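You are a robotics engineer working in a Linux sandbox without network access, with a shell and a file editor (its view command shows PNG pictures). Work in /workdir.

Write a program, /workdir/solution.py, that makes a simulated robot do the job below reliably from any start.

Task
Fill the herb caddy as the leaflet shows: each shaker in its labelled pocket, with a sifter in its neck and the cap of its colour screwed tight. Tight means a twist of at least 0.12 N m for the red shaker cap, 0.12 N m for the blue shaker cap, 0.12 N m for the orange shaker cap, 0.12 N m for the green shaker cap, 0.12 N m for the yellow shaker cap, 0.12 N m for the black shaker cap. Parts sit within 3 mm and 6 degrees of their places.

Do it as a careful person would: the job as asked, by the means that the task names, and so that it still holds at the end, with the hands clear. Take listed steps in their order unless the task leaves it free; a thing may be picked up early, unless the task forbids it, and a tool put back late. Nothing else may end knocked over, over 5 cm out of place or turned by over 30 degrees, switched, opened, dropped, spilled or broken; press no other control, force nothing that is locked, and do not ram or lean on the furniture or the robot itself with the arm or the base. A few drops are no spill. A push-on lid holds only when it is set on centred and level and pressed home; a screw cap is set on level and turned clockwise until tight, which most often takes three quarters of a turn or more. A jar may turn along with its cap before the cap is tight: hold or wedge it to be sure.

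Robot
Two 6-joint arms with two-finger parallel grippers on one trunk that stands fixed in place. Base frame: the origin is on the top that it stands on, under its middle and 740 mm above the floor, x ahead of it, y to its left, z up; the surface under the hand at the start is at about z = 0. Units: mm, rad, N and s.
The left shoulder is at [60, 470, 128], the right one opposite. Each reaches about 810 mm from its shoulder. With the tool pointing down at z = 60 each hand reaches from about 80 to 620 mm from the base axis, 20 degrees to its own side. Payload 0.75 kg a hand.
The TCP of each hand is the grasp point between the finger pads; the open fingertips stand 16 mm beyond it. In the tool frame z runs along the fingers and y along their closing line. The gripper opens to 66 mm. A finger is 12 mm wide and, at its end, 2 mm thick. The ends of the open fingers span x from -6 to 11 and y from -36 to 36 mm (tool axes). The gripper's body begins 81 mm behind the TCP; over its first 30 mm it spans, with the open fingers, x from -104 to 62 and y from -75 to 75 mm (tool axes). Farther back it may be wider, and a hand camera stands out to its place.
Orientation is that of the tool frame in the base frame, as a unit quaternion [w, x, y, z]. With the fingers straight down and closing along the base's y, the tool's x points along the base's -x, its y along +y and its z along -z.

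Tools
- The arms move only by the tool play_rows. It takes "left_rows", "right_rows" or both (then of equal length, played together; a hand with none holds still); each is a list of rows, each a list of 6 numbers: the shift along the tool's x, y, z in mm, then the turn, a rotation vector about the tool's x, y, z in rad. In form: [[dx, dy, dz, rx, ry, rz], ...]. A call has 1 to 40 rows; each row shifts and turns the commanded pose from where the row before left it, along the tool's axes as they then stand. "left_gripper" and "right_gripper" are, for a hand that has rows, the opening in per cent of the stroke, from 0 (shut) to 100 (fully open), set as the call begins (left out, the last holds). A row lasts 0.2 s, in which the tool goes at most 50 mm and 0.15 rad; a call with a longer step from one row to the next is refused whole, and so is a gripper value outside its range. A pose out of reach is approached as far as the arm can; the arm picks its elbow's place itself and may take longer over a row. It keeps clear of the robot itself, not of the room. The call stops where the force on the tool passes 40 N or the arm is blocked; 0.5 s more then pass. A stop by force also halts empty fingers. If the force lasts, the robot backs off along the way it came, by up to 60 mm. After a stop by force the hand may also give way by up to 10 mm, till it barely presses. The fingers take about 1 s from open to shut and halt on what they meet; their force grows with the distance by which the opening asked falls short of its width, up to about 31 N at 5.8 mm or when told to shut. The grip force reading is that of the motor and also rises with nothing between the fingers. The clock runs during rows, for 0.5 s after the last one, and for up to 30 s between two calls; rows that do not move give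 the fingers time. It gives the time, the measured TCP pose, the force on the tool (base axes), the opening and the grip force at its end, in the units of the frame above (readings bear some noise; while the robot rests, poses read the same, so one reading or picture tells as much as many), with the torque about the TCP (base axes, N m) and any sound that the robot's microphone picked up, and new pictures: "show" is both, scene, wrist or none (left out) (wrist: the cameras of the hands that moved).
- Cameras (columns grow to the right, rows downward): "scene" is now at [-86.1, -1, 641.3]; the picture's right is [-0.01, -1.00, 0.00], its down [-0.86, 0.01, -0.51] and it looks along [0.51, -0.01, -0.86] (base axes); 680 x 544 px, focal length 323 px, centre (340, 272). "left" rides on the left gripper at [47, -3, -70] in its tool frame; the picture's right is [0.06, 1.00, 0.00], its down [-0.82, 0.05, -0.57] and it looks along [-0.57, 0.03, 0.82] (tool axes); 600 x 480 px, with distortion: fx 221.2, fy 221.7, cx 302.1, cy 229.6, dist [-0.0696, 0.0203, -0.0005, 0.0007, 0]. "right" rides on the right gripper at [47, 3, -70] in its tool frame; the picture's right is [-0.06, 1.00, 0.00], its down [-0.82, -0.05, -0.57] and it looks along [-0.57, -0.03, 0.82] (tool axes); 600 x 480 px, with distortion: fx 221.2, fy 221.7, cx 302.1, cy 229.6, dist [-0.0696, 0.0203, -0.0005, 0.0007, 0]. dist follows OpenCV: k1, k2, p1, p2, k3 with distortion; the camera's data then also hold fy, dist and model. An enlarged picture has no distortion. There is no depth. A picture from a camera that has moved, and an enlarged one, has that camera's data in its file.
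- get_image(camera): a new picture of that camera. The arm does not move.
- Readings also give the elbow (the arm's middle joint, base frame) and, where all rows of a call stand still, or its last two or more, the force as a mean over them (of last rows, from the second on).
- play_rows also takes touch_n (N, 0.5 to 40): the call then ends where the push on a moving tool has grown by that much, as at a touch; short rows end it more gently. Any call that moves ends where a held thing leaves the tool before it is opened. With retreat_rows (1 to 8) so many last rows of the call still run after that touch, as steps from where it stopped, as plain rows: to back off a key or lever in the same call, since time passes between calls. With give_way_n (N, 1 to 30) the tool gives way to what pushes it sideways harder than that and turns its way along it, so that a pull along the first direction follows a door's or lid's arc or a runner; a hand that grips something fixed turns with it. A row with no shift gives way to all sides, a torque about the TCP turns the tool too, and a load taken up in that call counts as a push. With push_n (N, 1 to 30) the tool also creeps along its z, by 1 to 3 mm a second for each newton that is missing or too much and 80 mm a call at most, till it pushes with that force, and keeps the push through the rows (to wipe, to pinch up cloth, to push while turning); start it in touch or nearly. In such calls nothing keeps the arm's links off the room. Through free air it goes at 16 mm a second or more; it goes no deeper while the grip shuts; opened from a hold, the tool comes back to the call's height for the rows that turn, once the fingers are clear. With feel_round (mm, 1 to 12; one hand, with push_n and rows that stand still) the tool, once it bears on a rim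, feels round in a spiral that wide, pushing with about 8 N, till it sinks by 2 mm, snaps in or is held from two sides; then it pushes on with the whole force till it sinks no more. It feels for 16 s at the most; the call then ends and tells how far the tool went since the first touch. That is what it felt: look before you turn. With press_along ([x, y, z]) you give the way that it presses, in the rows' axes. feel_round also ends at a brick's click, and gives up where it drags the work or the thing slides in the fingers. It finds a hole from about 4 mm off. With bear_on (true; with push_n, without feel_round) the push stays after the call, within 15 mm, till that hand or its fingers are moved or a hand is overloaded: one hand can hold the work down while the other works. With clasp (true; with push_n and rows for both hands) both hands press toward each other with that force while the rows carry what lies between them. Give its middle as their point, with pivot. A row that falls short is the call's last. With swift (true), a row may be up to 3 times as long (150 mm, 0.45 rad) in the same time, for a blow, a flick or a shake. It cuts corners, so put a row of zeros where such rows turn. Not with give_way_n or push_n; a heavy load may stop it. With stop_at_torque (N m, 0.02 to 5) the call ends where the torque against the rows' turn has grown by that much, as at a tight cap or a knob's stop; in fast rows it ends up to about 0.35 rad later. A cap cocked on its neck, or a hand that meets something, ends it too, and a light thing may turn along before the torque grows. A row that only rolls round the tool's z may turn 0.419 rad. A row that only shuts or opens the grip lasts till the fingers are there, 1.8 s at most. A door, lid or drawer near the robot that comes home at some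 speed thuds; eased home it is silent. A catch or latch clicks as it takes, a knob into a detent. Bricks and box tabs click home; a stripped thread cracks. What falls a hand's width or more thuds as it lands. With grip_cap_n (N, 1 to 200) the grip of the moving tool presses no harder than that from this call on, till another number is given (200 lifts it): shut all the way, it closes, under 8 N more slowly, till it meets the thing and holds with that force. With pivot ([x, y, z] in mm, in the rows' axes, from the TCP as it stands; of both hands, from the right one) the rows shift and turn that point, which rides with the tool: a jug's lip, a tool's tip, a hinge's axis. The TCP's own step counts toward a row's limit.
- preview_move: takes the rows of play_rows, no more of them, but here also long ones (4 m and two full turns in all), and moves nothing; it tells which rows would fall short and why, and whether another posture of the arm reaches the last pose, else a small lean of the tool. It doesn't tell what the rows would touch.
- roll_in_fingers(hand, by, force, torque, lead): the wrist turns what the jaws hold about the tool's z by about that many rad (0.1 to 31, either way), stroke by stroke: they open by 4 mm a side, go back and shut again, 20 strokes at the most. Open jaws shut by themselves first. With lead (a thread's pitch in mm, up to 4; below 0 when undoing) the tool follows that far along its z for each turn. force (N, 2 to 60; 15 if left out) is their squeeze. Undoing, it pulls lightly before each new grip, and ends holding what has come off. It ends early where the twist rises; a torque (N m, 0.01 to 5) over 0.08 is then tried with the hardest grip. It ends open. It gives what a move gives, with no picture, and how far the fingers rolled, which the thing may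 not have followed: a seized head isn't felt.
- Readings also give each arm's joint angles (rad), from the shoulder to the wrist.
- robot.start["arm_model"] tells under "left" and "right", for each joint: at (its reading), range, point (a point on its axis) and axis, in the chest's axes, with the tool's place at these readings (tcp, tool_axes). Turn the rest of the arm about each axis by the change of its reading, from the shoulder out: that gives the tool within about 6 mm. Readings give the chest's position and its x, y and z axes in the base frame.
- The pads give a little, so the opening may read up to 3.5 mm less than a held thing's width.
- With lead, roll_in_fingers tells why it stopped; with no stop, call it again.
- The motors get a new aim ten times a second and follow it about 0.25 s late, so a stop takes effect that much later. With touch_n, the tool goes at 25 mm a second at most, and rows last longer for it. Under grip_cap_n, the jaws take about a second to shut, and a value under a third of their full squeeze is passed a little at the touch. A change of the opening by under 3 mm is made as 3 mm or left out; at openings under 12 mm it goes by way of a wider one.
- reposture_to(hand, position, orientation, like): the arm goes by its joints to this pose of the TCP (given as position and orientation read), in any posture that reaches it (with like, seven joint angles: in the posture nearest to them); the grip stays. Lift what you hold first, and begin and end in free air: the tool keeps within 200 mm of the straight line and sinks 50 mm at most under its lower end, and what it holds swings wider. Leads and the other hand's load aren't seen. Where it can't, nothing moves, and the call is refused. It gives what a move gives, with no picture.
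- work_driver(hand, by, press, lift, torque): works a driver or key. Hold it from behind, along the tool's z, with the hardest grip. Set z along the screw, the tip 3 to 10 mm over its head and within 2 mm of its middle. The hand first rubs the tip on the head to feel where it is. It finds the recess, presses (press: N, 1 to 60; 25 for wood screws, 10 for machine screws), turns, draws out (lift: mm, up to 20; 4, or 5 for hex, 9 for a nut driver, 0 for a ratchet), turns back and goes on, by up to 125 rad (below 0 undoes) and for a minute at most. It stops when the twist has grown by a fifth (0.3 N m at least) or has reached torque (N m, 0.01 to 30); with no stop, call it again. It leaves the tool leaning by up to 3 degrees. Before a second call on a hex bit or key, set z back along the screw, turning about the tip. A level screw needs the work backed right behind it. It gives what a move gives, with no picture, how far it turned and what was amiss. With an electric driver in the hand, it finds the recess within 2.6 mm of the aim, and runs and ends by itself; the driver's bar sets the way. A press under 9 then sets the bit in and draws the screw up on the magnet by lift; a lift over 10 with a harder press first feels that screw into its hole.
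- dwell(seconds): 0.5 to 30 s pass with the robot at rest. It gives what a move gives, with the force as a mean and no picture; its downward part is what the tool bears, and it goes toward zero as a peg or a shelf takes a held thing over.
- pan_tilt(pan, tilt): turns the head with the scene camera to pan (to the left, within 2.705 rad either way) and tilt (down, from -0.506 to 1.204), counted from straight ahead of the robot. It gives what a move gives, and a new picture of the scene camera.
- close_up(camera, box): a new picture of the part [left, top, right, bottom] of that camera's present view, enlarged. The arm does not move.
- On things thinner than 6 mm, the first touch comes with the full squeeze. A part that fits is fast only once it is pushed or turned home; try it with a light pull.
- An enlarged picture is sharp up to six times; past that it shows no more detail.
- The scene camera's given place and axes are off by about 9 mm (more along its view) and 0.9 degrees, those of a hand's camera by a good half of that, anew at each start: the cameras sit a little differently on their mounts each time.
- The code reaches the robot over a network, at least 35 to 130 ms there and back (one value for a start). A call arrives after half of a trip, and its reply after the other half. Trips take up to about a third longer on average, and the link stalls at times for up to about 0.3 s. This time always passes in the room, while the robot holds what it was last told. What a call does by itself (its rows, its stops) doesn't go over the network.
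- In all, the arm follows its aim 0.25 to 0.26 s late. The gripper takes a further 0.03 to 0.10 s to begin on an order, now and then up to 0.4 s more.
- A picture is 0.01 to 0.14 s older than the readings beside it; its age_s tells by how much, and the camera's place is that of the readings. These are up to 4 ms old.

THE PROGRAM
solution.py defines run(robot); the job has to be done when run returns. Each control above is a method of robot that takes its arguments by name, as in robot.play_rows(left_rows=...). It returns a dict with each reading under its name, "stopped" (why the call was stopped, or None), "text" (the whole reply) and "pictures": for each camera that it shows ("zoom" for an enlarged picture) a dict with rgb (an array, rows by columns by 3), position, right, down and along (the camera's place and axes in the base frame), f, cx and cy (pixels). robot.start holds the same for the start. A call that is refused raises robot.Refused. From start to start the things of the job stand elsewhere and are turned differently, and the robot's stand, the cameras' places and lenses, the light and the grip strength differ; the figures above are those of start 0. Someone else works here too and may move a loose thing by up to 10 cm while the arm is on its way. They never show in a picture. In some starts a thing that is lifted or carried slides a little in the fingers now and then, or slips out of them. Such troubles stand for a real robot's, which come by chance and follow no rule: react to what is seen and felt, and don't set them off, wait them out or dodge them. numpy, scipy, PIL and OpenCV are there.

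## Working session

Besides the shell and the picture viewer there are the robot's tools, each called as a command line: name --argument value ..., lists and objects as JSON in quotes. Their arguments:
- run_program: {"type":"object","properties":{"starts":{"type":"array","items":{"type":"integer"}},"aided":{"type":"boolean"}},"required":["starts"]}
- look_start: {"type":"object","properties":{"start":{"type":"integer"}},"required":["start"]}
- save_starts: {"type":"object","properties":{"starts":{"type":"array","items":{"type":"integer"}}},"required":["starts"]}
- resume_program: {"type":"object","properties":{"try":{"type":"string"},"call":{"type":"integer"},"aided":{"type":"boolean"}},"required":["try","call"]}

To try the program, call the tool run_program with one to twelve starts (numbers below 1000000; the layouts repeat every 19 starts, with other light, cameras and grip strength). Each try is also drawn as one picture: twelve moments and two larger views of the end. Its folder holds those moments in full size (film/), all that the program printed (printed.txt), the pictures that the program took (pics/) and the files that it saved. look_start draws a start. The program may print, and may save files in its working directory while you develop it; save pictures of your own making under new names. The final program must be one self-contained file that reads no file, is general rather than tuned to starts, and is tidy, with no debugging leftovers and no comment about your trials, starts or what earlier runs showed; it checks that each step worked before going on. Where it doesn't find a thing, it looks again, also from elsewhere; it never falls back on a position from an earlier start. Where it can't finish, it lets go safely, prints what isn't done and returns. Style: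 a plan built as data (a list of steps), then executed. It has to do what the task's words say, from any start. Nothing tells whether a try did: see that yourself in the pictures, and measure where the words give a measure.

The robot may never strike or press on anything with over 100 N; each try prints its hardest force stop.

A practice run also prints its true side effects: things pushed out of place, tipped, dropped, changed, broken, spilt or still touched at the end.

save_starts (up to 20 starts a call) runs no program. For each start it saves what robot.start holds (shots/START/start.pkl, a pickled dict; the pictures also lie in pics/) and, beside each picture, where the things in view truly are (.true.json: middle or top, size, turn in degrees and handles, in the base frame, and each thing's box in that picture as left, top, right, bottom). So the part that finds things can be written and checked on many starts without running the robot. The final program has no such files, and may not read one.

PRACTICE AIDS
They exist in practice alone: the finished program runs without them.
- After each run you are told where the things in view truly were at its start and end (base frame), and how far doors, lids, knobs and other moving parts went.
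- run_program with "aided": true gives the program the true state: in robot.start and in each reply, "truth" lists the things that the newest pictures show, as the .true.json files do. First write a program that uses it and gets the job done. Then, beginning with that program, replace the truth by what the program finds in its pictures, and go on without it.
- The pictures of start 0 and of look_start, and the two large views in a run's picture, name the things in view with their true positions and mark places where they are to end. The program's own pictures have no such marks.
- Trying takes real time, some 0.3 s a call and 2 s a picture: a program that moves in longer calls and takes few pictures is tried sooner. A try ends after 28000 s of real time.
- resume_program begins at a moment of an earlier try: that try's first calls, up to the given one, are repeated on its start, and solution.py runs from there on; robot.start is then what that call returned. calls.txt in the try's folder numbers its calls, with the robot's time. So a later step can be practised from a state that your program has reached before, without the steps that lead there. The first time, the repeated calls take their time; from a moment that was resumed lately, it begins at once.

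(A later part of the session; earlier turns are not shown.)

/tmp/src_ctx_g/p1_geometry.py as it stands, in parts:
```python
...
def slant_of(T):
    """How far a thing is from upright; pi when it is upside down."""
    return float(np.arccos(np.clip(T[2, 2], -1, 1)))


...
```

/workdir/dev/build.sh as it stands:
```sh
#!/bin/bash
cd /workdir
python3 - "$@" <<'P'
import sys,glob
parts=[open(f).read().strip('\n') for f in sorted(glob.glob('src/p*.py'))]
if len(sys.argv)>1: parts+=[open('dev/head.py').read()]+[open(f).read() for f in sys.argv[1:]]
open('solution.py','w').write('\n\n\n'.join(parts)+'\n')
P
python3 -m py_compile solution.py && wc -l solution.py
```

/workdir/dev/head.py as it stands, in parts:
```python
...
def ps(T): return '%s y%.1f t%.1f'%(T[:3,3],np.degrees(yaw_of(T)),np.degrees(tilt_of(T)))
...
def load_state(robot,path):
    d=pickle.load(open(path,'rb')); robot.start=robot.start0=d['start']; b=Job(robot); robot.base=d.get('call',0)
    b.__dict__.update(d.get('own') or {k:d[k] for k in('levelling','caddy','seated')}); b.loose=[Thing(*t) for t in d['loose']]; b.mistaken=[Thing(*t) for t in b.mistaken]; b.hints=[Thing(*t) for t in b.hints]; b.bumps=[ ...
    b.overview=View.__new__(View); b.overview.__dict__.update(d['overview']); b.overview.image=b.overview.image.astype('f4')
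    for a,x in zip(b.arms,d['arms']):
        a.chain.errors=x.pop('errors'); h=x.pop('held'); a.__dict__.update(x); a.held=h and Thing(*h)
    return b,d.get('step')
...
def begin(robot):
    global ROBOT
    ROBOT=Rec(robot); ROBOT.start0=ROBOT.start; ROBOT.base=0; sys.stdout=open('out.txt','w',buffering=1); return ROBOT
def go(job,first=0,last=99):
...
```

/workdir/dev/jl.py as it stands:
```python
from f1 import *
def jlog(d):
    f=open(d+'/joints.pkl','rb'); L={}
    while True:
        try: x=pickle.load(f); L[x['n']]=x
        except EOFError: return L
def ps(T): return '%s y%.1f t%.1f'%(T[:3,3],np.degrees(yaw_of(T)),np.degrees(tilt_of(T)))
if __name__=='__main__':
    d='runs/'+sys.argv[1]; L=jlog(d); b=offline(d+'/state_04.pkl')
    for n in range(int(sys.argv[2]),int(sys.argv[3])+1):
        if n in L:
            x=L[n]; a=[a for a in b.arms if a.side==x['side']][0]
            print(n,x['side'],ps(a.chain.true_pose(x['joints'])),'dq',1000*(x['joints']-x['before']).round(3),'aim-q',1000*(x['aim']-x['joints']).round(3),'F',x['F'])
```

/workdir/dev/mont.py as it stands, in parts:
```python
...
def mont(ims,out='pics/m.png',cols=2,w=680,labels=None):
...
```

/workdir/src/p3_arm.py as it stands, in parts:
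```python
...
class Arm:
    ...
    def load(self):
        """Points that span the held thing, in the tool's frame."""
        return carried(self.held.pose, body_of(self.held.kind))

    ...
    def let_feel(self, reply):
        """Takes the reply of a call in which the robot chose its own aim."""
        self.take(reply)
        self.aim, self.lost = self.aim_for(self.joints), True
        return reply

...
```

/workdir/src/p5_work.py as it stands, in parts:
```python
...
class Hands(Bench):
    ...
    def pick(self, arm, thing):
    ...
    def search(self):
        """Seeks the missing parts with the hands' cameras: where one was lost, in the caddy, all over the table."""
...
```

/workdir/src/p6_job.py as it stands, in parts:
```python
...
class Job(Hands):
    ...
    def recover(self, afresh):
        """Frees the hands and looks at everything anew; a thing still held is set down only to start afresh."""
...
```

```bash
cd /workdir && sed -n 174,215p runs/046_start141/out.txt | cut -c1-260; grep -n "^41[0-9] \|^42[0-9] " runs/046_start141/moves.txt | cut -c1-200; sed -n 405,430p runs/046_start141/calls.txt | cut -c1-160
```

```text
STEP 11 put a sifter in the red shaker call 399 t 621.8 real 581
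      see sifter None w20 [-2.7  3.   4.5  0.   0.  -0.3] s0.92 n89 #404
    examine ('[ 243.8 -181.7   12.1]', 'slant 0') #403-404
      see sifter None w8 [-0.  -0.2  0.1  0.1  0.  -0.1] s1.00 n99 #407
    pick ('right', 'sifter', None, '[ 246.4 -184.7    0.6] y29.8 t0.1', 34.2) #399-410
DROP sifter None [211.4  48.1  98.1] gap -5 #412
    !! 413 None [('heard', 'thud')]
put a sifter in the red shaker: the part has slipped from the fingers
    gather ([], []) #426-426
    survey ([], []) #420-426
      see sifter None w20 [ 0.4 -0.5  0.6 -0.  -0.  -0.1] s0.99 n97 #429
    examine ('[60.3 21.5  8.2]', 'slant 0') #428-429
put a sifter in the red shaker: the left arm was stopped: None
    gather ([], []) #443-443
    survey ([], []) #437-443
      see sifter None w20 [ 0.5 -0.7  0.7 -0.  -0.  -0.1] s0.97 n95 #446
    examine ('[60.5 21.3  8.2]', 'slant 0') #445-446
put a sifter in the red shaker: the left arm was stopped: None
    gather ([], []) #460-460
    survey ([], []) #454-460
      see sifter None w20 [ 0.1 -0.6  0.8 -0.  -0.   0.1] s0.98 n96 #463
    examine ('[60.  21.4  8.3]', 'slant 0') #462-463
put a sifter in the red shaker: the left arm was stopped: None
    gather ([], []) #477-477
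    survey ([], []) #471-477
      see sifter None w20 [ 0.3 -0.7  0.6 -0.  -0.  -0.1] s0.99 n97 #480
    examine ('[60.2 21.3  8.1]', 'slant 0') #479-480
put a sifter in the red shaker: the left arm was stopped: None
    gather ([], []) #494-494
    survey ([], []) #488-494
      see sifter None w20 [ 0.2 -0.7  0.6 -0.  -0.  -0. ] s0.97 n96 #497
    examine ('[60.1 21.4  8.2]', 'slant 0') #496-497
put a sifter in the red shaker: the left arm was stopped: None
    gather ([], []) #511-511
    survey ([], []) #505-511
      see sifter None w20 [ 0.3 -0.7  0.5 -0.  -0.  -0.1] s0.98 n97 #514
    examine ('[60.2 21.4  8.1]', 'slant 0') #513-514
put a sifter in the red shaker: the left arm was stopped: None
FAILED put a sifter in the red shaker
319:410 641.4 play right 3 {} [245.6, -172.0, 46.6] q7 -0.578 F [1.2, 1.0, -5.7] Mz -0.05 op 34.2 27.0  
320:411 642.2 repo right 0 {} [245.8, -171.7, 46.8] q7 -0.578 F [1.3, 3.7, -0.3] Mz 0.06 op 34.2 27.0  
321:412 647.9 play right 25 {} [205.7, 53.3, 126.0] q7 -1.323 F [-4.4, -12.3, -3.0] Mz -0.02 op 34.2 27.1  
322:413 648.9 play right 2 {'right_gripper': 62.42424242424242} [228.3, 53.9, 140.3] q7 -1.37 F [-3.5, -12.6, -4.3] Mz -0.03 op 41.0 0.1  [('heard', 'thud')]
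323:414 650.3 play right 1 {'right_gripper': 0.0} [228.4, 54.6, 140.7] q7 -1.377 F [-4.3, -13.1, -3.2] Mz 0.0 op 0.0 15.6  
324:415 651.4 play right 1 {'right_gripper': 19.696969696969695} [228.5, 54.7, 140.6] q7 -1.377 F [0.8, 2.0, 1.8] Mz 0.06 op 12.9 0.0  
325:416 652.2 repo right 0 {} [229.5, 54.1, 141.0] q7 -1.379 F [-1.5, -4.4, -3.5] Mz -0.01 op 12.9 0.1  
326:417 653.2 play right 2 {} [229.5, 54.5, 142.6] q7 -1.379 F [1.2, 2.8, 0.8] Mz 0.04 op 12.9 0.1  
327:418 654.2 play left 2 {} [293.7, 400.4, 222.6] q7 -0.016 F [-1.9, 0.6, -0.4] Mz -0.06 op 47.1 0.1  
328:419 655.3 play left 1 {'left_gripper': 91.06060606060606} [294.2, 400.3, 222.7] q7 -0.016 F [-0.7, 1.1, -0.5] Mz -0.05 op 60.0 0.0  
329:420 656.3 play left 2 {} [294.5, 400.5, 222.8] q7 -0.016 F [2.9, -0.6, 2.8] Mz -0.02 op 60.0 0.1  
330:421 657.1 repo right 0 {} [229.2, 54.1, 141.3] q7 -1.379 F [-2.1, -5.9, -3.6] Mz -0.05 op 12.9 0.0  
331:422 662.8 play right 25 {} [303.1, -389.6, 225.5] q7 -0.021 F [5.9, 2.6, 1.2] Mz 0.0 op 12.9 0.0  
332:427 665.3 repo left 0 {} [294.2, 400.6, 222.3] q7 -0.016 F [-0.1, 0.7, 0.3] Mz -0.02 op 60.0 0.0  
333:428 670.6 play left 23 {'left_gripper': 71.21212121212122} [55.3, 27.9, 133.9] q7 1.07 F [-0.4, 9.1, -1.9] Mz 0.03 op 47.1 0.0  
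405 635.1 s reposture_to
406 637.5 s play_rows
407 637.6 s close_up
408 638.9 s play_rows
409 640.1 s play_rows
410 641.4 s play_rows
411 642.2 s reposture_to
412 647.9 s play_rows
413 648.9 s play_rows
414 650.3 s play_rows
415 651.4 s play_rows
416 652.2 s reposture_to
417 653.2 s play_rows
418 654.2 s play_rows
419 655.3 s play_rows
420 656.3 s play_rows
421 657.1 s reposture_to
422 662.8 s play_rows
423 662.9 s get_image
424 663.0 s close_up
425 663.2 s close_up
426 663.4 s close_up
427 665.3 s reposture_to
428 670.6 s play_rows
429 670.7 s close_up
430 671.6 s reposture_to
```

```bash
cd /workdir && sed -n 207,270p runs/046_start143/out.txt | cut -c1-300; sed -n 470,492p runs/046_start143/calls.txt | cut -c1-160
```

```text
STEP 11 put a sifter in the red shaker call 464 t 836.8 real 908
      see sifter None w20 [ 1.  -1.4  4.4 -0.  -0.  -0.1] s0.94 n92 #467
    examine ('[219.3 263.4  13.2]', 'slant 0') #466-467
      see sifter None w8 [ 0.   0.  -0.7 -0.   0.  -0.9] s1.00 n100 #469
    pick ('left', 'sifter', None, '[218.4 264.8   1.8] y31.1 t0.1', 34.0) #464-473
DROP sifter None [267.5 122.7  93.3] gap 16 #475
put a sifter in the red shaker: the part has slipped from the fingers
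    gather ([('cap', 'black'), ('sifter', None)], [('cap', 'black', '[ 311.5 -317.    16.5]', 1), ('cap', 'black', '[ 314.  -317.1   13.9]', 0), ('sifter', None, '[ 408.7 -140.3   23.5]', 141), ('sifter', None, '[ 202.4 -347.6   19.1]', 127), ('sifter', None, '[403.6 147.9  20. ]', 142)]) #489-489
    survey ([('cap', 'black'), ('sifter', None)], []) #483-489
      see cap black w20 [-0.  -0.  -0.2 -0.  -0.1  4.7] s1.00 n92 #492
    examine ('[ 311.5 -317.    16.4]', 'slant 0') #491-492
      see sifter None w20 NONE #495
        fallen [('[ 409.3 -131.     4.3]', '91 s0.75 n46'), ('[ 435.4 -177.7   15.1]', '85 s0.58 n59')]
    examine None #494-495
      see sifter None w20 NONE #498
        fallen []
    examine None #497-498
      see sifter None w20 NONE #503
        fallen []
    examine None #502-503
    gather ([('sifter', None)], [('sifter', None, '[268.8 124.8  28. ]', 79)]) #506-506
      see sifter None w20 NONE #509
        fallen []
    examine None #508-509
    gather ([('sifter', None)], [('sifter', None, '[267.6 -13.3  83.9]', 39)]) #512-512
      see sifter None w20 NONE #517
        fallen []
    examine None #516-517
    gather ([('sifter', None)], []) #520-520
    gather ([('sifter', None)], [('sifter', None, '[ 493.6 -156.4   19. ]', 92)]) #523-523
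      see sifter None w20 NONE #526
        fallen []
    examine None #525-526
    gather ([('sifter', None)], []) #529-529
    gather ([('sifter', None)], []) #532-532
    gather ([('sifter', None)], []) #535-535
    gather ([('sifter', None)], []) #540-540
    gather ([('sifter', None)], []) #543-543
    gather ([('sifter', None)], []) #546-546
    gather ([('sifter', None)], [('sifter', None, '[200.4 159.8  30.4]', 131)]) #549-549
      see sifter None w20 NONE #552
        fallen [('[188.4 156.3   6.9]', '58 s0.63 n64')]
    examine None #551-552
    gather ([('sifter', None)], []) #555-555
    search [('sifter', None)] #489-555
      see sifter None w20 [ 1.6 -1.6  3.9 -0.  -0.  -0.3] s1.00 n98 #558
    examine ('[235.1 325.9  13.2]', 'slant 0') #557-558
      see sifter None w8 [ 0.1  0.2 -0.2  0.  -0.1 -0. ] s0.99 n99 #560
    pick ('left', 'sifter', None, '[233.4 327.5   2.3] y29.4 t0.1', 34.3) #555-563
    check_caddy [ 0.5  0.3  0.4 -0. ] #565-566
      see shaker red w2 [ 0.2 -0.2  0.2  0.1 -0.1 -0.5] s0.77 n72 #567
      see sifter None w8 [ 0.1  0.1  0.3  0.1 -0.1  0.2] s1.00 n93 #568
    check_held [ 3.  -0.1 22.6] y-75.3 t0.6 p1 #567-568
    dip ('9.0', '[ -0.1   0.2 -10. ]', [-3.0, 4.7, 0.1]) #570-571
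    dip ('5.1', '[ 0.6 -1.  -0.2]', [-3.4, 4.3, 6.2]) #571-572
      see sifter None w8 [-0.   0.   0.   0.1 -0.  -0.3] s1.00 n92 #573
    check_held [ 3.  -0.  22.5] y-75.0 t0.7 p1 #572-573
    lower (True, '[ 0.1 -0.6  1.   1.5 -1.2]', 'r461') #568-573
      see sifter red w10 [-0.  -1.   0.5  0.  -0.   1.1] s1.00 n99 #578
    confirm [ 0.7 -0.7 68.5] y142.6 t0.1 #576-578
STEP 12 put a sifter in the green shaker call 578 t 1204.5 real 1378
    gather ([('sifter', None)], []) #581-581
    gather ([('sifter', None)], []) #584-584
    gather ([('sifter', None)], [('sifter', None, '[ 301.7 -129.6   29.1]', 38)]) #589-589
470 843.9 s play_rows
471 844.9 s play_rows
472 846.0 s play_rows
473 847.2 s play_rows
474 848.1 s reposture_to
475 852.8 s play_rows
476 853.8 s play_rows
477 855.3 s play_rows
478 856.3 s play_rows
479 857.8 s play_rows
480 858.8 s play_rows
481 860.2 s play_rows
482 861.1 s reposture_to
483 862.1 s play_rows
484 863.0 s reposture_to
485 868.8 s play_rows
486 869.0 s get_image
487 869.1 s close_up
488 869.3 s close_up
489 869.5 s close_up
490 900.4 s reposture_to
491 902.2 s play_rows
492 902.4 s close_up
```

```bash
cd /workdir && cat > dev/e20.py <<'E'
# dev only: resume, then go on
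def run(robot):
    robot=begin(robot); now=robot.start
    if now['time']<750:
        job,step=load_state(robot,'/workdir/runs/046_start141/state_11.pkl')
        for a in job.arms: a.let_feel(now)
        job.recover(False)
        go(job,11,12)
    else:
        job,step=load_state(robot,'/workdir/runs/046_start143/state_11.pkl')
        for a in job.arms: a.let_feel(now)
        job.arms[1].drops.append(np.array([267.5,122.7,93.3]))
        job.recover(False)
        job.search()
        job.loose=[t for t in job.loose if t.kind!='sifter' or slant_of(t.pose)>.5]+[t for t in job.loose if t.kind=='sifter' and slant_of(t.pose)<=.5]
        fallen=[t for t in job.loose if t.kind=='sifter' and slant_of(t.pose)>.5]
        print('fallen',[ps(t.pose) for t in fallen])
        if fallen:
            try: job.pick(job.arms[1],fallen[0])
            except Trouble as t:
                print('T',t); job.recover(False)
        go(job,11,12)
E
dev/build.sh dev/e20.py
```

```text
2295 solution.py
```

resume_program --try "046_start141" --call 422 --aided true

```text
start 141: the program ran to its end; ended at 741 s after 59 calls; force stops 0; side effects: none; picture: runs/048_start141/film.png
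truly, at the start (base frame, mm): bamboo herb caddy middle [294.0, 54.0, 17.0], turned 86.0 degrees; garlic shaker middle [388.0, 394.0, 41.0], turned -94.0 degrees; white sifter middle [242.0, 392.0, 11.0], turned -89.0 degrees; oregano shaker middle [390.0, 322.0, 41.0], turned -85.0 degrees; white sifter middle [244.0, 320.0, 11.0], turned -89.0 degrees; salt shaker middle [391.0, 250.0, 41.0], turned -81.0 degrees; white sifter middle [245.0, 248.0, 11.0], turned -89.0 degrees; chilli shaker middle [394.0, -178.0, 41.0], turned -95.0 degrees; white sifter middle [248.0, -178.0, 11.0], turned -90.0 degrees; pepper shaker middle [394.0, -250.0, 41.0], turned -86.0 degrees; white sifter middle [163.0, -232.0, 7.0], turned -20.0 degrees; seasoning shaker middle [394.0, -322.0, 41.0], turned -82.0 degrees; white sifter middle [93.0, -306.0, 7.0], turned -126.0 degrees; red shaker cap middle [315.0, 393.0, 15.0], turned -89.0 degrees; blue shaker cap middle [317.0, 321.0, 15.0], turned -89.0 degrees; orange shaker cap middle [318.0, 249.0, 15.0], turned -89.0 degrees
truly, at the end (base frame, mm): bamboo herb caddy middle [294.0, 54.0, 17.0], turned 86.0 degrees; garlic shaker middle [321.0, -25.0, 49.0], turned 176.0 degrees; white sifter middle [242.0, 392.0, 11.0], turned -89.0 degrees; oregano shaker middle [239.0, -19.0, 49.0], turned 176.0 degrees; white sifter middle [244.0, 320.0, 11.0], turned -89.0 degrees; salt shaker middle [331.0, 128.0, 49.0], turned -93.0 degrees; white sifter middle [250.0, 132.0, 87.0], turned 45.0 degrees; chilli shaker middle [244.0, 57.0, 49.0], turned -94.0 degrees; white sifter middle [244.0, 58.0, 87.0], turned -105.0 degrees; pepper shaker middle [326.0, 51.0, 49.0], turned -3.0 degrees; white sifter middle [163.0, -232.0,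 7.0], turned -20.0 degrees; seasoning shaker middle [249.0, 132.0, 49.0], turned 176.0 degrees; white sifter middle [93.0, -306.0, 7.0], turned -126.0 degrees; red shaker cap middle [315.0, 393.0, 15.0], turned -89.0 degrees; blue shaker cap middle [317.0, 321.0, 15.0], turned -89.0 degrees; orange shaker cap middle [318.0, 249.0, 15.0], turned -89.0 degrees
```

```bash
cd /workdir && cut -c1-260 runs/048_start141/out.txt; cat runs/048_start141/printed.txt | tail -5
```

```text
    gather ([], []) #10-10
    survey ([], []) #6-10
STEP 11 put a sifter in the red shaker call 409 t 668.6 real 0
      see sifter None w20 [0.2 0.1 0.4 0.  0.  0.1] s0.98 n93 #13
    examine ('[60.2 22.1  8. ]', 'slant 0') #12-13
      see sifter None w8 [-0.2 -0.8 -0.6  0.  -0.  -0. ] s0.99 n101 #16
    pick ('left', 'sifter', None, '[59.9 22.   0.6] y30.3 t0.1', 34.2) #10-19
      see sifter None w8 [-0.1  0.2  0.7 -0.3 -0.1 -0. ] s0.99 n93 #22
    check_held [-1.3 -0.1 22. ] y-13.6 t24.2 p24 #21-22
    touch_down ('[ 130.7 -100.7   11.4]', 'slant 20', 'pitch 24', '[ 0.9 -2.8  4.5 -0.9 -0.2  0.2]') #22-24
    set_down [ 131.  -103.1    0. ] y-75.4 t0.0 #19-27
      see sifter None w20 [-0.5  4.1  2.1  0.1  0.   1. ] s1.00 n98 #32
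    examine ('[130.5 -99.    9.1]', 'slant 0') #31-32
      see sifter None w8 [ 0.1  0.1 -0.3  0.   0.   0.2] s1.00 n99 #35
    pick ('right', 'sifter', None, '[ 131.  -103.1    0. ] y-75.4 t0.0', 33.8) #27-42
    check_caddy [1.1 0.7 0.7 0.1] #44-45
      see shaker red w2 [-0.2  0.  -0.4  0.   0.3  0.4] s0.69 n45 #46
      see sifter None w8 [ 0.2  0.   0.5  0.3 -0.3 -0.4] s0.99 n91 #47
    check_held [ 3.3 -0.1 22.3] y-164.6 t0.5 p0 #46-47
    dip ('10.4', '[-0.   0.5 -7.3]', [-1.2, -5.3, 1.5]) #50-51
    dip ('5.1', '[ 0.5  0.5 -2.7]', [-2.7, -5.1, 0.4]) #51-52
    dip ('6.6', '[ 0.1  0.4 -1.5]', [-5.4, -12.9, 1.7]) #52-53
      see sifter None w8 [-0.1  0.1 -0.1  0.2  0.2 -0.1] s1.00 n92 #54
    check_held [ 3.1 -0.2 22.4] y-164.5 t0.7 p1 #53-54
    lower (True, '[ 0.1  1.   1.  -0.2  0. ]', 'r554') #47-54
      see sifter red w10 [-0.4  0.5 -0.4 -0.   0.   0.2] s1.00 n100 #59
    confirm [ 0.4 -0.4 67.6] y-131.2 t0.0 #57-59
DONE call 458 t 740.3 real 79
```

resume_program --try "046_start143" --call 485 --aided true

```text
start 143: the program ran to its end; ended at 1580 s after 156 calls; force stops 0; side effects: none; picture: runs/049_start143/film.png
truly, at the start (base frame, mm): bamboo herb caddy middle [298.0, 36.0, 17.0], turned -7.0 degrees; garlic shaker middle [395.0, 361.0, 41.0], turned -96.0 degrees; white sifter middle [249.0, 363.0, 11.0], turned -91.0 degrees; oregano shaker middle [393.0, 289.0, 41.0], turned -87.0 degrees; white sifter middle [247.0, 291.0, 11.0], turned -91.0 degrees; salt shaker middle [392.0, 217.0, 41.0], turned -83.0 degrees; white sifter middle [246.0, 219.0, 11.0], turned -91.0 degrees; chilli shaker middle [400.0, -167.0, 41.0], turned -94.0 degrees; white sifter middle [254.0, -170.0, 11.0], turned -89.0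 degrees; pepper shaker middle [402.0, -239.0, 41.0], turned -85.0 degrees; white sifter middle [118.0, -243.0, 7.0], turned 15.0 degrees; seasoning shaker middle [403.0, -311.0, 41.0], turned -81.0 degrees; white sifter middle [170.0, -346.0, 7.0], turned 83.0 degrees; red shaker cap middle [322.0, 362.0, 15.0], turned -91.0 degrees; blue shaker cap middle [320.0, 290.0, 15.0], turned -91.0 degrees; orange shaker cap middle [319.0, 218.0, 15.0], turned -91.0 degrees
truly, at the end (base frame, mm): bamboo herb caddy middle [288.0, 25.0, 17.0], turned -6.0 degrees; garlic shaker middle [208.0, 1.0, 49.0], turned 174.0 degrees; white sifter middle [294.0, 75.0, 87.0], turned 15.0 degrees; oregano shaker middle [217.0, 83.0, 49.0], turned 174.0 degrees; white sifter middle [282.0, 128.0, 26.0], turned 54.0 degrees; salt shaker middle [360.0, -15.0, 49.0], turned -6.0 degrees; white sifter middle [368.0, 67.0, 87.0], turned -30.0 degrees; chilli shaker middle [294.0, 75.0, 49.0], turned -6.0 degrees; white sifter middle [254.0, -170.0, 11.0], turned -89.0 degrees; pepper shaker middle [284.0, -7.0, 49.0], turned -96.0 degrees; white sifter middle [118.0, -243.0, 7.0], turned 15.0 degrees; seasoning shaker middle [368.0, 67.0, 49.0], turned -6.0 degrees; white sifter middle [170.0, -346.0, 7.0], turned 83.0 degrees; red shaker cap middle [317.0, 329.0, 15.0], turned -90.0 degrees; blue shaker cap middle [261.0, 244.0, 15.0], turned -132.0 degrees; orange shaker cap middle [306.0, 162.0, 15.0], turned -44.0 degrees
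```

```bash
cd /workdir && cut -c1-260 runs/049_start143/out.txt; cat runs/049_start143/printed.txt | tail -5
```

```text
    gather ([('cap', 'black'), ('sifter', None)], [('sifter', None, '[218.4 264.8   8.8]', 0), ('cap', 'black', '[ 311.5 -317.    16.5]', 1), ('cap', 'black', '[ 314.1 -317.2   13.6]', 0), ('cap', 'black', '[ 302.  -308.1   32.9]', 45), ('sifter', None, '[ 412
    survey ([('cap', 'black'), ('sifter', None)], []) #6-10
      see sifter None w20 NONE #13
        fallen []
    examine None #12-13
      see cap black w20 [ 0.1 -0.   0.1  0.  -0.1  3.7] s1.00 n94 #18
    examine ('[ 311.6 -317.    16.7]', 'slant 0') #17-18
      see sifter None w20 NONE #21
        fallen [('[ 410.  -131.2   -1.2]', '92 s0.71 n55'), ('[ 407.3 -136.4   16.7]', '63 s0.66 n67')]
    examine None #20-21
      see sifter None w20 NONE #24
        fallen []
    examine None #23-24
      see sifter None w20 NONE #29
        fallen [('[271.3 121.9  21.1]', '90 s0.60 n46')]
    examine None #28-29
    gather ([('sifter', None)], []) #32-32
    gather ([('sifter', None)], []) #35-35
    gather ([('sifter', None)], []) #40-40
    gather ([('sifter', None)], [('sifter', None, '[ 313.2 -142.1   32.8]', 87)]) #43-43
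      see sifter None w20 NONE #46
        fallen [('[ 298.5 -139.6   19.5]', '53 s0.65 n66'), ('[ 298.4 -136.4   13.6]', '43 s0.60 n61')]
    examine None #45-46
    gather ([('sifter', None)], []) #49-49
    gather ([('sifter', None)], []) #52-52
    gather ([('sifter', None)], []) #55-55
    gather ([('sifter', None)], []) #60-60
    gather ([('sifter', None)], []) #63-63
    gather ([('sifter', None)], []) #66-66
    gather ([('sifter', None)], [('sifter', None, '[197.  139.1  13.2]', 97), ('sifter', None, '[295.5 356.   24.6]', 89)]) #69-69
      see sifter None w20 NONE #72
        fallen []
    examine None #71-72
      see sifter None w20 NONE #75
        fallen [('[301.6 364.7  32.3]', '88 s0.69 n67'), ('[299.9 361.6  26.5]', '71 s0.64 n65')]
    examine None #74-75
    gather ([('sifter', None)], [('sifter', None, '[413.  356.7  33.7]', 120)]) #78-78
      see sifter None w20 NONE #81
        fallen []
    examine None #80-81
    search [('sifter', None)] #10-81
fallen []
STEP 11 put a sifter in the red shaker call 545 t 1239.8 real 0
    gather ([('sifter', None)], []) #84-84
    gather ([('sifter', None)], [('sifter', None, '[268.7 -46.4  56.1]', 93)]) #87-87
      see sifter None w20 NONE #92
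        fallen []
    examine None #91-92
    gather ([('sifter', None)], [('sifter', None, '[ 305.9 -130.9   25.3]', 37)]) #95-95
      see sifter None w20 NONE #98
        fallen [('[ 318.4 -139.9   22.8]', '41 s0.60 n61'), ('[ 300.1 -143.3   25.2]', '45 s0.59 n59')]
    examine None #97-98
    gather ([('sifter', None)], [('sifter', None, '[ 487.5 -157.5   28.6]', 89)]) #101-101
      see sifter None w20 NONE #104
        fallen []
    examine None #103-104
    gather ([('sifter', None)], []) #107-107
    gather ([('sifter', None)], []) #110-110
    gather ([('sifter', None)], []) #113-113
    gather ([('sifter', None)], [('sifter', None, '[266.7 128.5  14.4]', 55)]) #118-118
      see sifter None w20 NONE #121
        fallen [('[272.5 126.4  18. ]', '89 s0.64 n49')]
    examine None #120-121
    gather ([('sifter', None)], []) #124-124
    gather ([('sifter', None)], []) #127-127
    gather ([('sifter', None)], []) #130-130
    gather ([('sifter', None)], []) #133-133
    search [('sifter', None)] #81-133
      see sifter None w20 [ 1.9 -1.2  3.8 -0.  -0.  -0.4] s0.99 n97 #136
    examine ('[235.2 326.1  13.3]', 'slant 0') #135-136
      see sifter None w8 [-0.1  0.2 -0.1  0.  -0.1  0.4] s1.00 n99 #138
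    pick ('left', 'sifter', None, '[233.3 327.3   2.5] y29.4 t0.1', 34.0) #133-142
    check_caddy [0.3 0.4 0.6 0. ] #144-145
      see shaker red w2 [ 0.3 -0.2  0.3  0.1 -0.1 -0.7] s0.76 n71 #146
      see sifter None w8 [-0.1 -0.3 -0.   0.2  0.4 -0.4] s1.00 n93 #147
    check_held [ 2.1 -0.  23.1] y-75.2 t1.1 p1 #146-147
    dip ('10.3', '[ 0.2  0.2 -9.8]', [-2.0, 2.4, 1.1]) #148-149
    dip ('6.6', '[ 0.1 -0.2 -2.2]', [-2.3, 3.1, 8.0]) #149-150
      see sifter None w8 [ 0.1  0.1 -0.2 -0.1 -0.1 -0.2] s1.00 n92 #151
    check_held [ 2.  -0.1 23.3] y-75.0 t0.9 p1 #150-151
    lower (True, '[ 0.6 -0.3  0.2  0.4 -0.6]', 'r461') #147-151
      see sifter red w10 [ 0.2 -0.2  0.5  0.1 -0.  -0.1] s1.00 n99 #156
    confirm [ 0.9  0.  68.5] y141.2 t0.1 #154-156
DONE call 620 t 1579.1 real 435
```

```bash
cd /workdir && cat dev/pv.py; cat dev/va.py; ls runs/049_start143/pics | head -80 | tr '\n' ' '; python3 dev/pv.py 049:143 29 32 118 121
```

```text
# pictures of a dev run by call number
from h1 import *
d=glob.glob('runs/%s_start%s'%tuple(sys.argv[1].split(':')))[0]; P=pictures(d)
ns=[int(x) for x in sys.argv[2:]]
mont([load(P[n])['rgb'] for n in ns],cols=3,w=560,labels=[str(n) for n in ns])
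# the view of any hand picture of a dev run, by call number
from h1 import *
def view_at(name,n):
    d=glob.glob('runs/%s_start%s'%tuple(name.split(':')))[0]; P=pictures(d); L=jlog(d)
    st=[f for f in sorted(glob.glob(d+'/state_*.pkl')) if pickle.load(open(f,'rb'))['call']<=n][-1]
    b=offline(st); x=L[max(k for k in L if k<n)]; a=[a for a in b.arms if a.side==x['side']][0]; a.joints=x['joints'].copy()
    pic=load(P[n])
    a.opening=[float(re.search(r'op ([\d.]+)',q)[1]) for q in open(d+'/moves.txt') if q.split()[0].isdigit() and int(q.split()[0])<n and ' '+a.side in q][-1]
    a.robot.close_up=lambda **k:{'pictures':{'zoom':pic}}
    return b,a,a.look(np.zeros((2,3)))
def descr(k,f): return f and '%.2f n%d %s slant %.0f dir %.0f bottom %.1f'%(f.seen,f.count,middle_of(k,f.pose).round(1),np.degrees(slant_of(f.pose)),np.degrees(bearing(f.pose[:3,2])),bottom_of(k,f.pose))
541_scene.json 541_scene.png 542_zoom.json 542_zoom.png 543_zoom.json 543_zoom.png 544_zoom.json 544_zoom.png 547_zoom.json 547_zoom.png 552_zoom.json 552_zoom.png 556_zoom.json 556_zoom.png 559_zoom.json 559_zoom.png 564_zoom.json 564_zoom.png 567_zoom.json 567_zoom.png 571_zoom.json 571_zoom.png 576_zoom.json 576_zoom.png 580_zoom.json 580_zoom.png 583_zoom.json 583_zoom.png 586_zoom.json 586_zoom.png 589_zoom.json 589_zoom.png 593_zoom.json 593_zoom.png 598_zoom.json 598_zoom.png 601_zoom.json 601_zoom.png 605_zoom.json 605_zoom.png 608_zoom.json 608_zoom.png 611_zoom.json 611_zoom.png 614_zoom.json 614_zoom.png 617_zoom.json 617_zoom.png 620_zoom.json 620_zoom.png 623_zoom.json 623_zoom.png 627_zoom.json 627_zoom.png 632_zoom.json 632_zoom.png 635_zoom.json 635_zoom.png 639_zoom.json 639_zoom.png 642_zoom.json 642_zoom.png 645_zoom.json 645_zoom.png 648_zoom.json 648_zoom.png 651_zoom.json 651_zoom.png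 655_zoom.json 655_zoom.png 660_zoom.json 660_zoom.png 663_zoom.json 663_zoom.png 666_zoom.json 666_zoom.png 670_zoom.json 670_zoom.png 673_zoom.json 673_zoom.png Traceback (most recent call last):
  File "/workdir/dev/pv.py", line 5, in <module>
    mont([load(P[n])['rgb'] for n in ns],cols=3,w=560,labels=[str(n) for n in ns])
               ~^^^
KeyError: 118
```

```bash
cd /workdir && cat dev/h1.py | head -60; cat runs/049_start143/calls.txt | sed -n 480,520p
```

```text
# dataset of close-ups from a dev run's log
from jl import *
import re
def pictures(d):
    fs=sorted(glob.glob(d+'/pics/*.png'),key=lambda f:int(f.split('/')[-1].split('_')[0]))[3:]
    return dict(zip([int(l.split()[0]) for l in open(d+'/calls.txt') if 'close_up' in l or 'get_image' in l],fs))
def build(d,kind):
    P=pictures(d); L=jlog(d); lines=open(d+'/out.txt').read().split('\n'); out=[]; b=None; place=None
    for i,l in enumerate(lines):
        if l.startswith('STEP'):
            k=int(l.split()[1]); f=d+'/state_%02d.pkl'%k
            if k>3 and os.path.exists(f) and os.path.getsize(f)>1e5: b=offline(f)
        m=re.match(r'      see %s (\w+) w(\d+) (.*) #(\d+)'%kind,l)
        if not m or b is None or 'NONE' in l or m[2]=='2': continue
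        n=int(m[4]); colour=None if kind=='sifter' else m[1]; nxt=lines[i+1].strip(); num=lambda s:np.array(re.search(r'\[([^\]]*)\]',s)[1].split(),float)
        x=L[max(k for k in L if k<n)]; a=[a for a in b.arms if a.side==x['side']][0]; a.joints=x['joints'].copy()
        pic=load(P[n]); full=[f for k,f in P.items() if k<n and f.endswith(a.side+'.png')][-3:]
        for f in full:
            g=balance_of(load(f)['rgb']); a.gains=a.gains if g is None else g
        a.opening=[float(re.search(r'op ([\d.]+)',q)[1]) for q in open(d+'/moves.txt') if q.split()[0].isdigit() and int(q.split()[0])<n and ' '+a.side in q][-1]
        a.robot.close_up=lambda **k:{'pictures':{'zoom':pic}}
        v=a.look(np.zeros((2,3)))
        if nxt.startswith('examine'): place=num(nxt); typ='examine'; T=standing(at_height(place,2))
        elif nxt.startswith('check_held'):
            typ='held'; p=np.radians(float(re.search(r' p(-?\d+)',nxt)[1])); T=a.tool@pose(turn([0,-p,0])@DOWN,num(nxt))
        elif nxt.startswith('confirm'): typ='confirm'; T=b.pocket(m[1])@standing(num(nxt))
        elif nxt.startswith('pick') : typ='sight'; T=standing(at_height(place,2))
        else: continue
        out.append(dict(name='%s:%d'%(d[-3:],n),type=typ,kind=kind,colour=colour,guess=T,tool=a.tool,view={**v.__dict__,'maps':{},'image':v.image.astype('f2'),'clear':v.clear.astype('u1')}))
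    return out
if __name__=='__main__':
    D=[x for d in sorted(glob.glob('runs/%s_*'%sys.argv[1])) for x in build(d,sys.argv[2])]
    pickle.dump(D,open('/tmp/%s_%s.pkl'%tuple(sys.argv[1:3]),'wb')); print(len(D),[(t,sum(x['type']==t for x in D)) for t in('examine','sight','held','confirm')])
480 858.8 s play_rows
481 860.2 s play_rows
482 861.1 s reposture_to
483 862.1 s play_rows
484 863.0 s reposture_to
485 868.8 s play_rows
486 869.7 s play_rows
487 870.6 s reposture_to
488 871.6 s play_rows
489 873.1 s play_rows
490 873.9 s reposture_to
491 874.9 s play_rows
492 875.1 s get_image
493 875.3 s close_up
494 875.5 s close_up
495 875.7 s close_up
496 906.6 s reposture_to
497 909.1 s play_rows
498 909.2 s close_up
499 911.3 s reposture_to
500 914.1 s play_rows
501 915.0 s reposture_to
502 916.8 s play_rows
503 917.0 s close_up
504 922.0 s reposture_to
505 924.6 s play_rows
506 924.8 s close_up
507 928.7 s reposture_to
508 935.5 s play_rows
509 935.7 s close_up
510 940.2 s reposture_to
511 946.8 s play_rows
512 947.7 s reposture_to
513 950.7 s play_rows
514 950.9 s close_up
515 955.3 s reposture_to
516 956.9 s play_rows
517 957.1 s close_up
518 987.4 s reposture_to
519 989.0 s play_rows
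520 989.2 s close_up
```

```bash
cd /workdir && cat > dev/pr.py <<'E'
# pictures of a resumed dev run by its own call number
from h1 import *
d=glob.glob('runs/%s_start%s'%tuple(sys.argv[1].split(':')))[0]; base=int(sys.argv[2])
fs=sorted(glob.glob(d+'/pics/*.png'),key=lambda f:int(f.split('/')[-1].split('_')[0]))
cs=[int(l.split()[0]) for l in open(d+'/calls.txt') if 'close_up' in l or 'get_image' in l]
P=dict(zip(cs[::-1],fs[::-1]))
ns=[int(x) for x in sys.argv[3:]]
mont([load(P[n+base])['rgb'] for n in ns],cols=2,w=700,labels=[str(n) for n in ns])
E
python3 dev/pr.py 049:143 485 29 32 118 121
```

```text
(no output)
```

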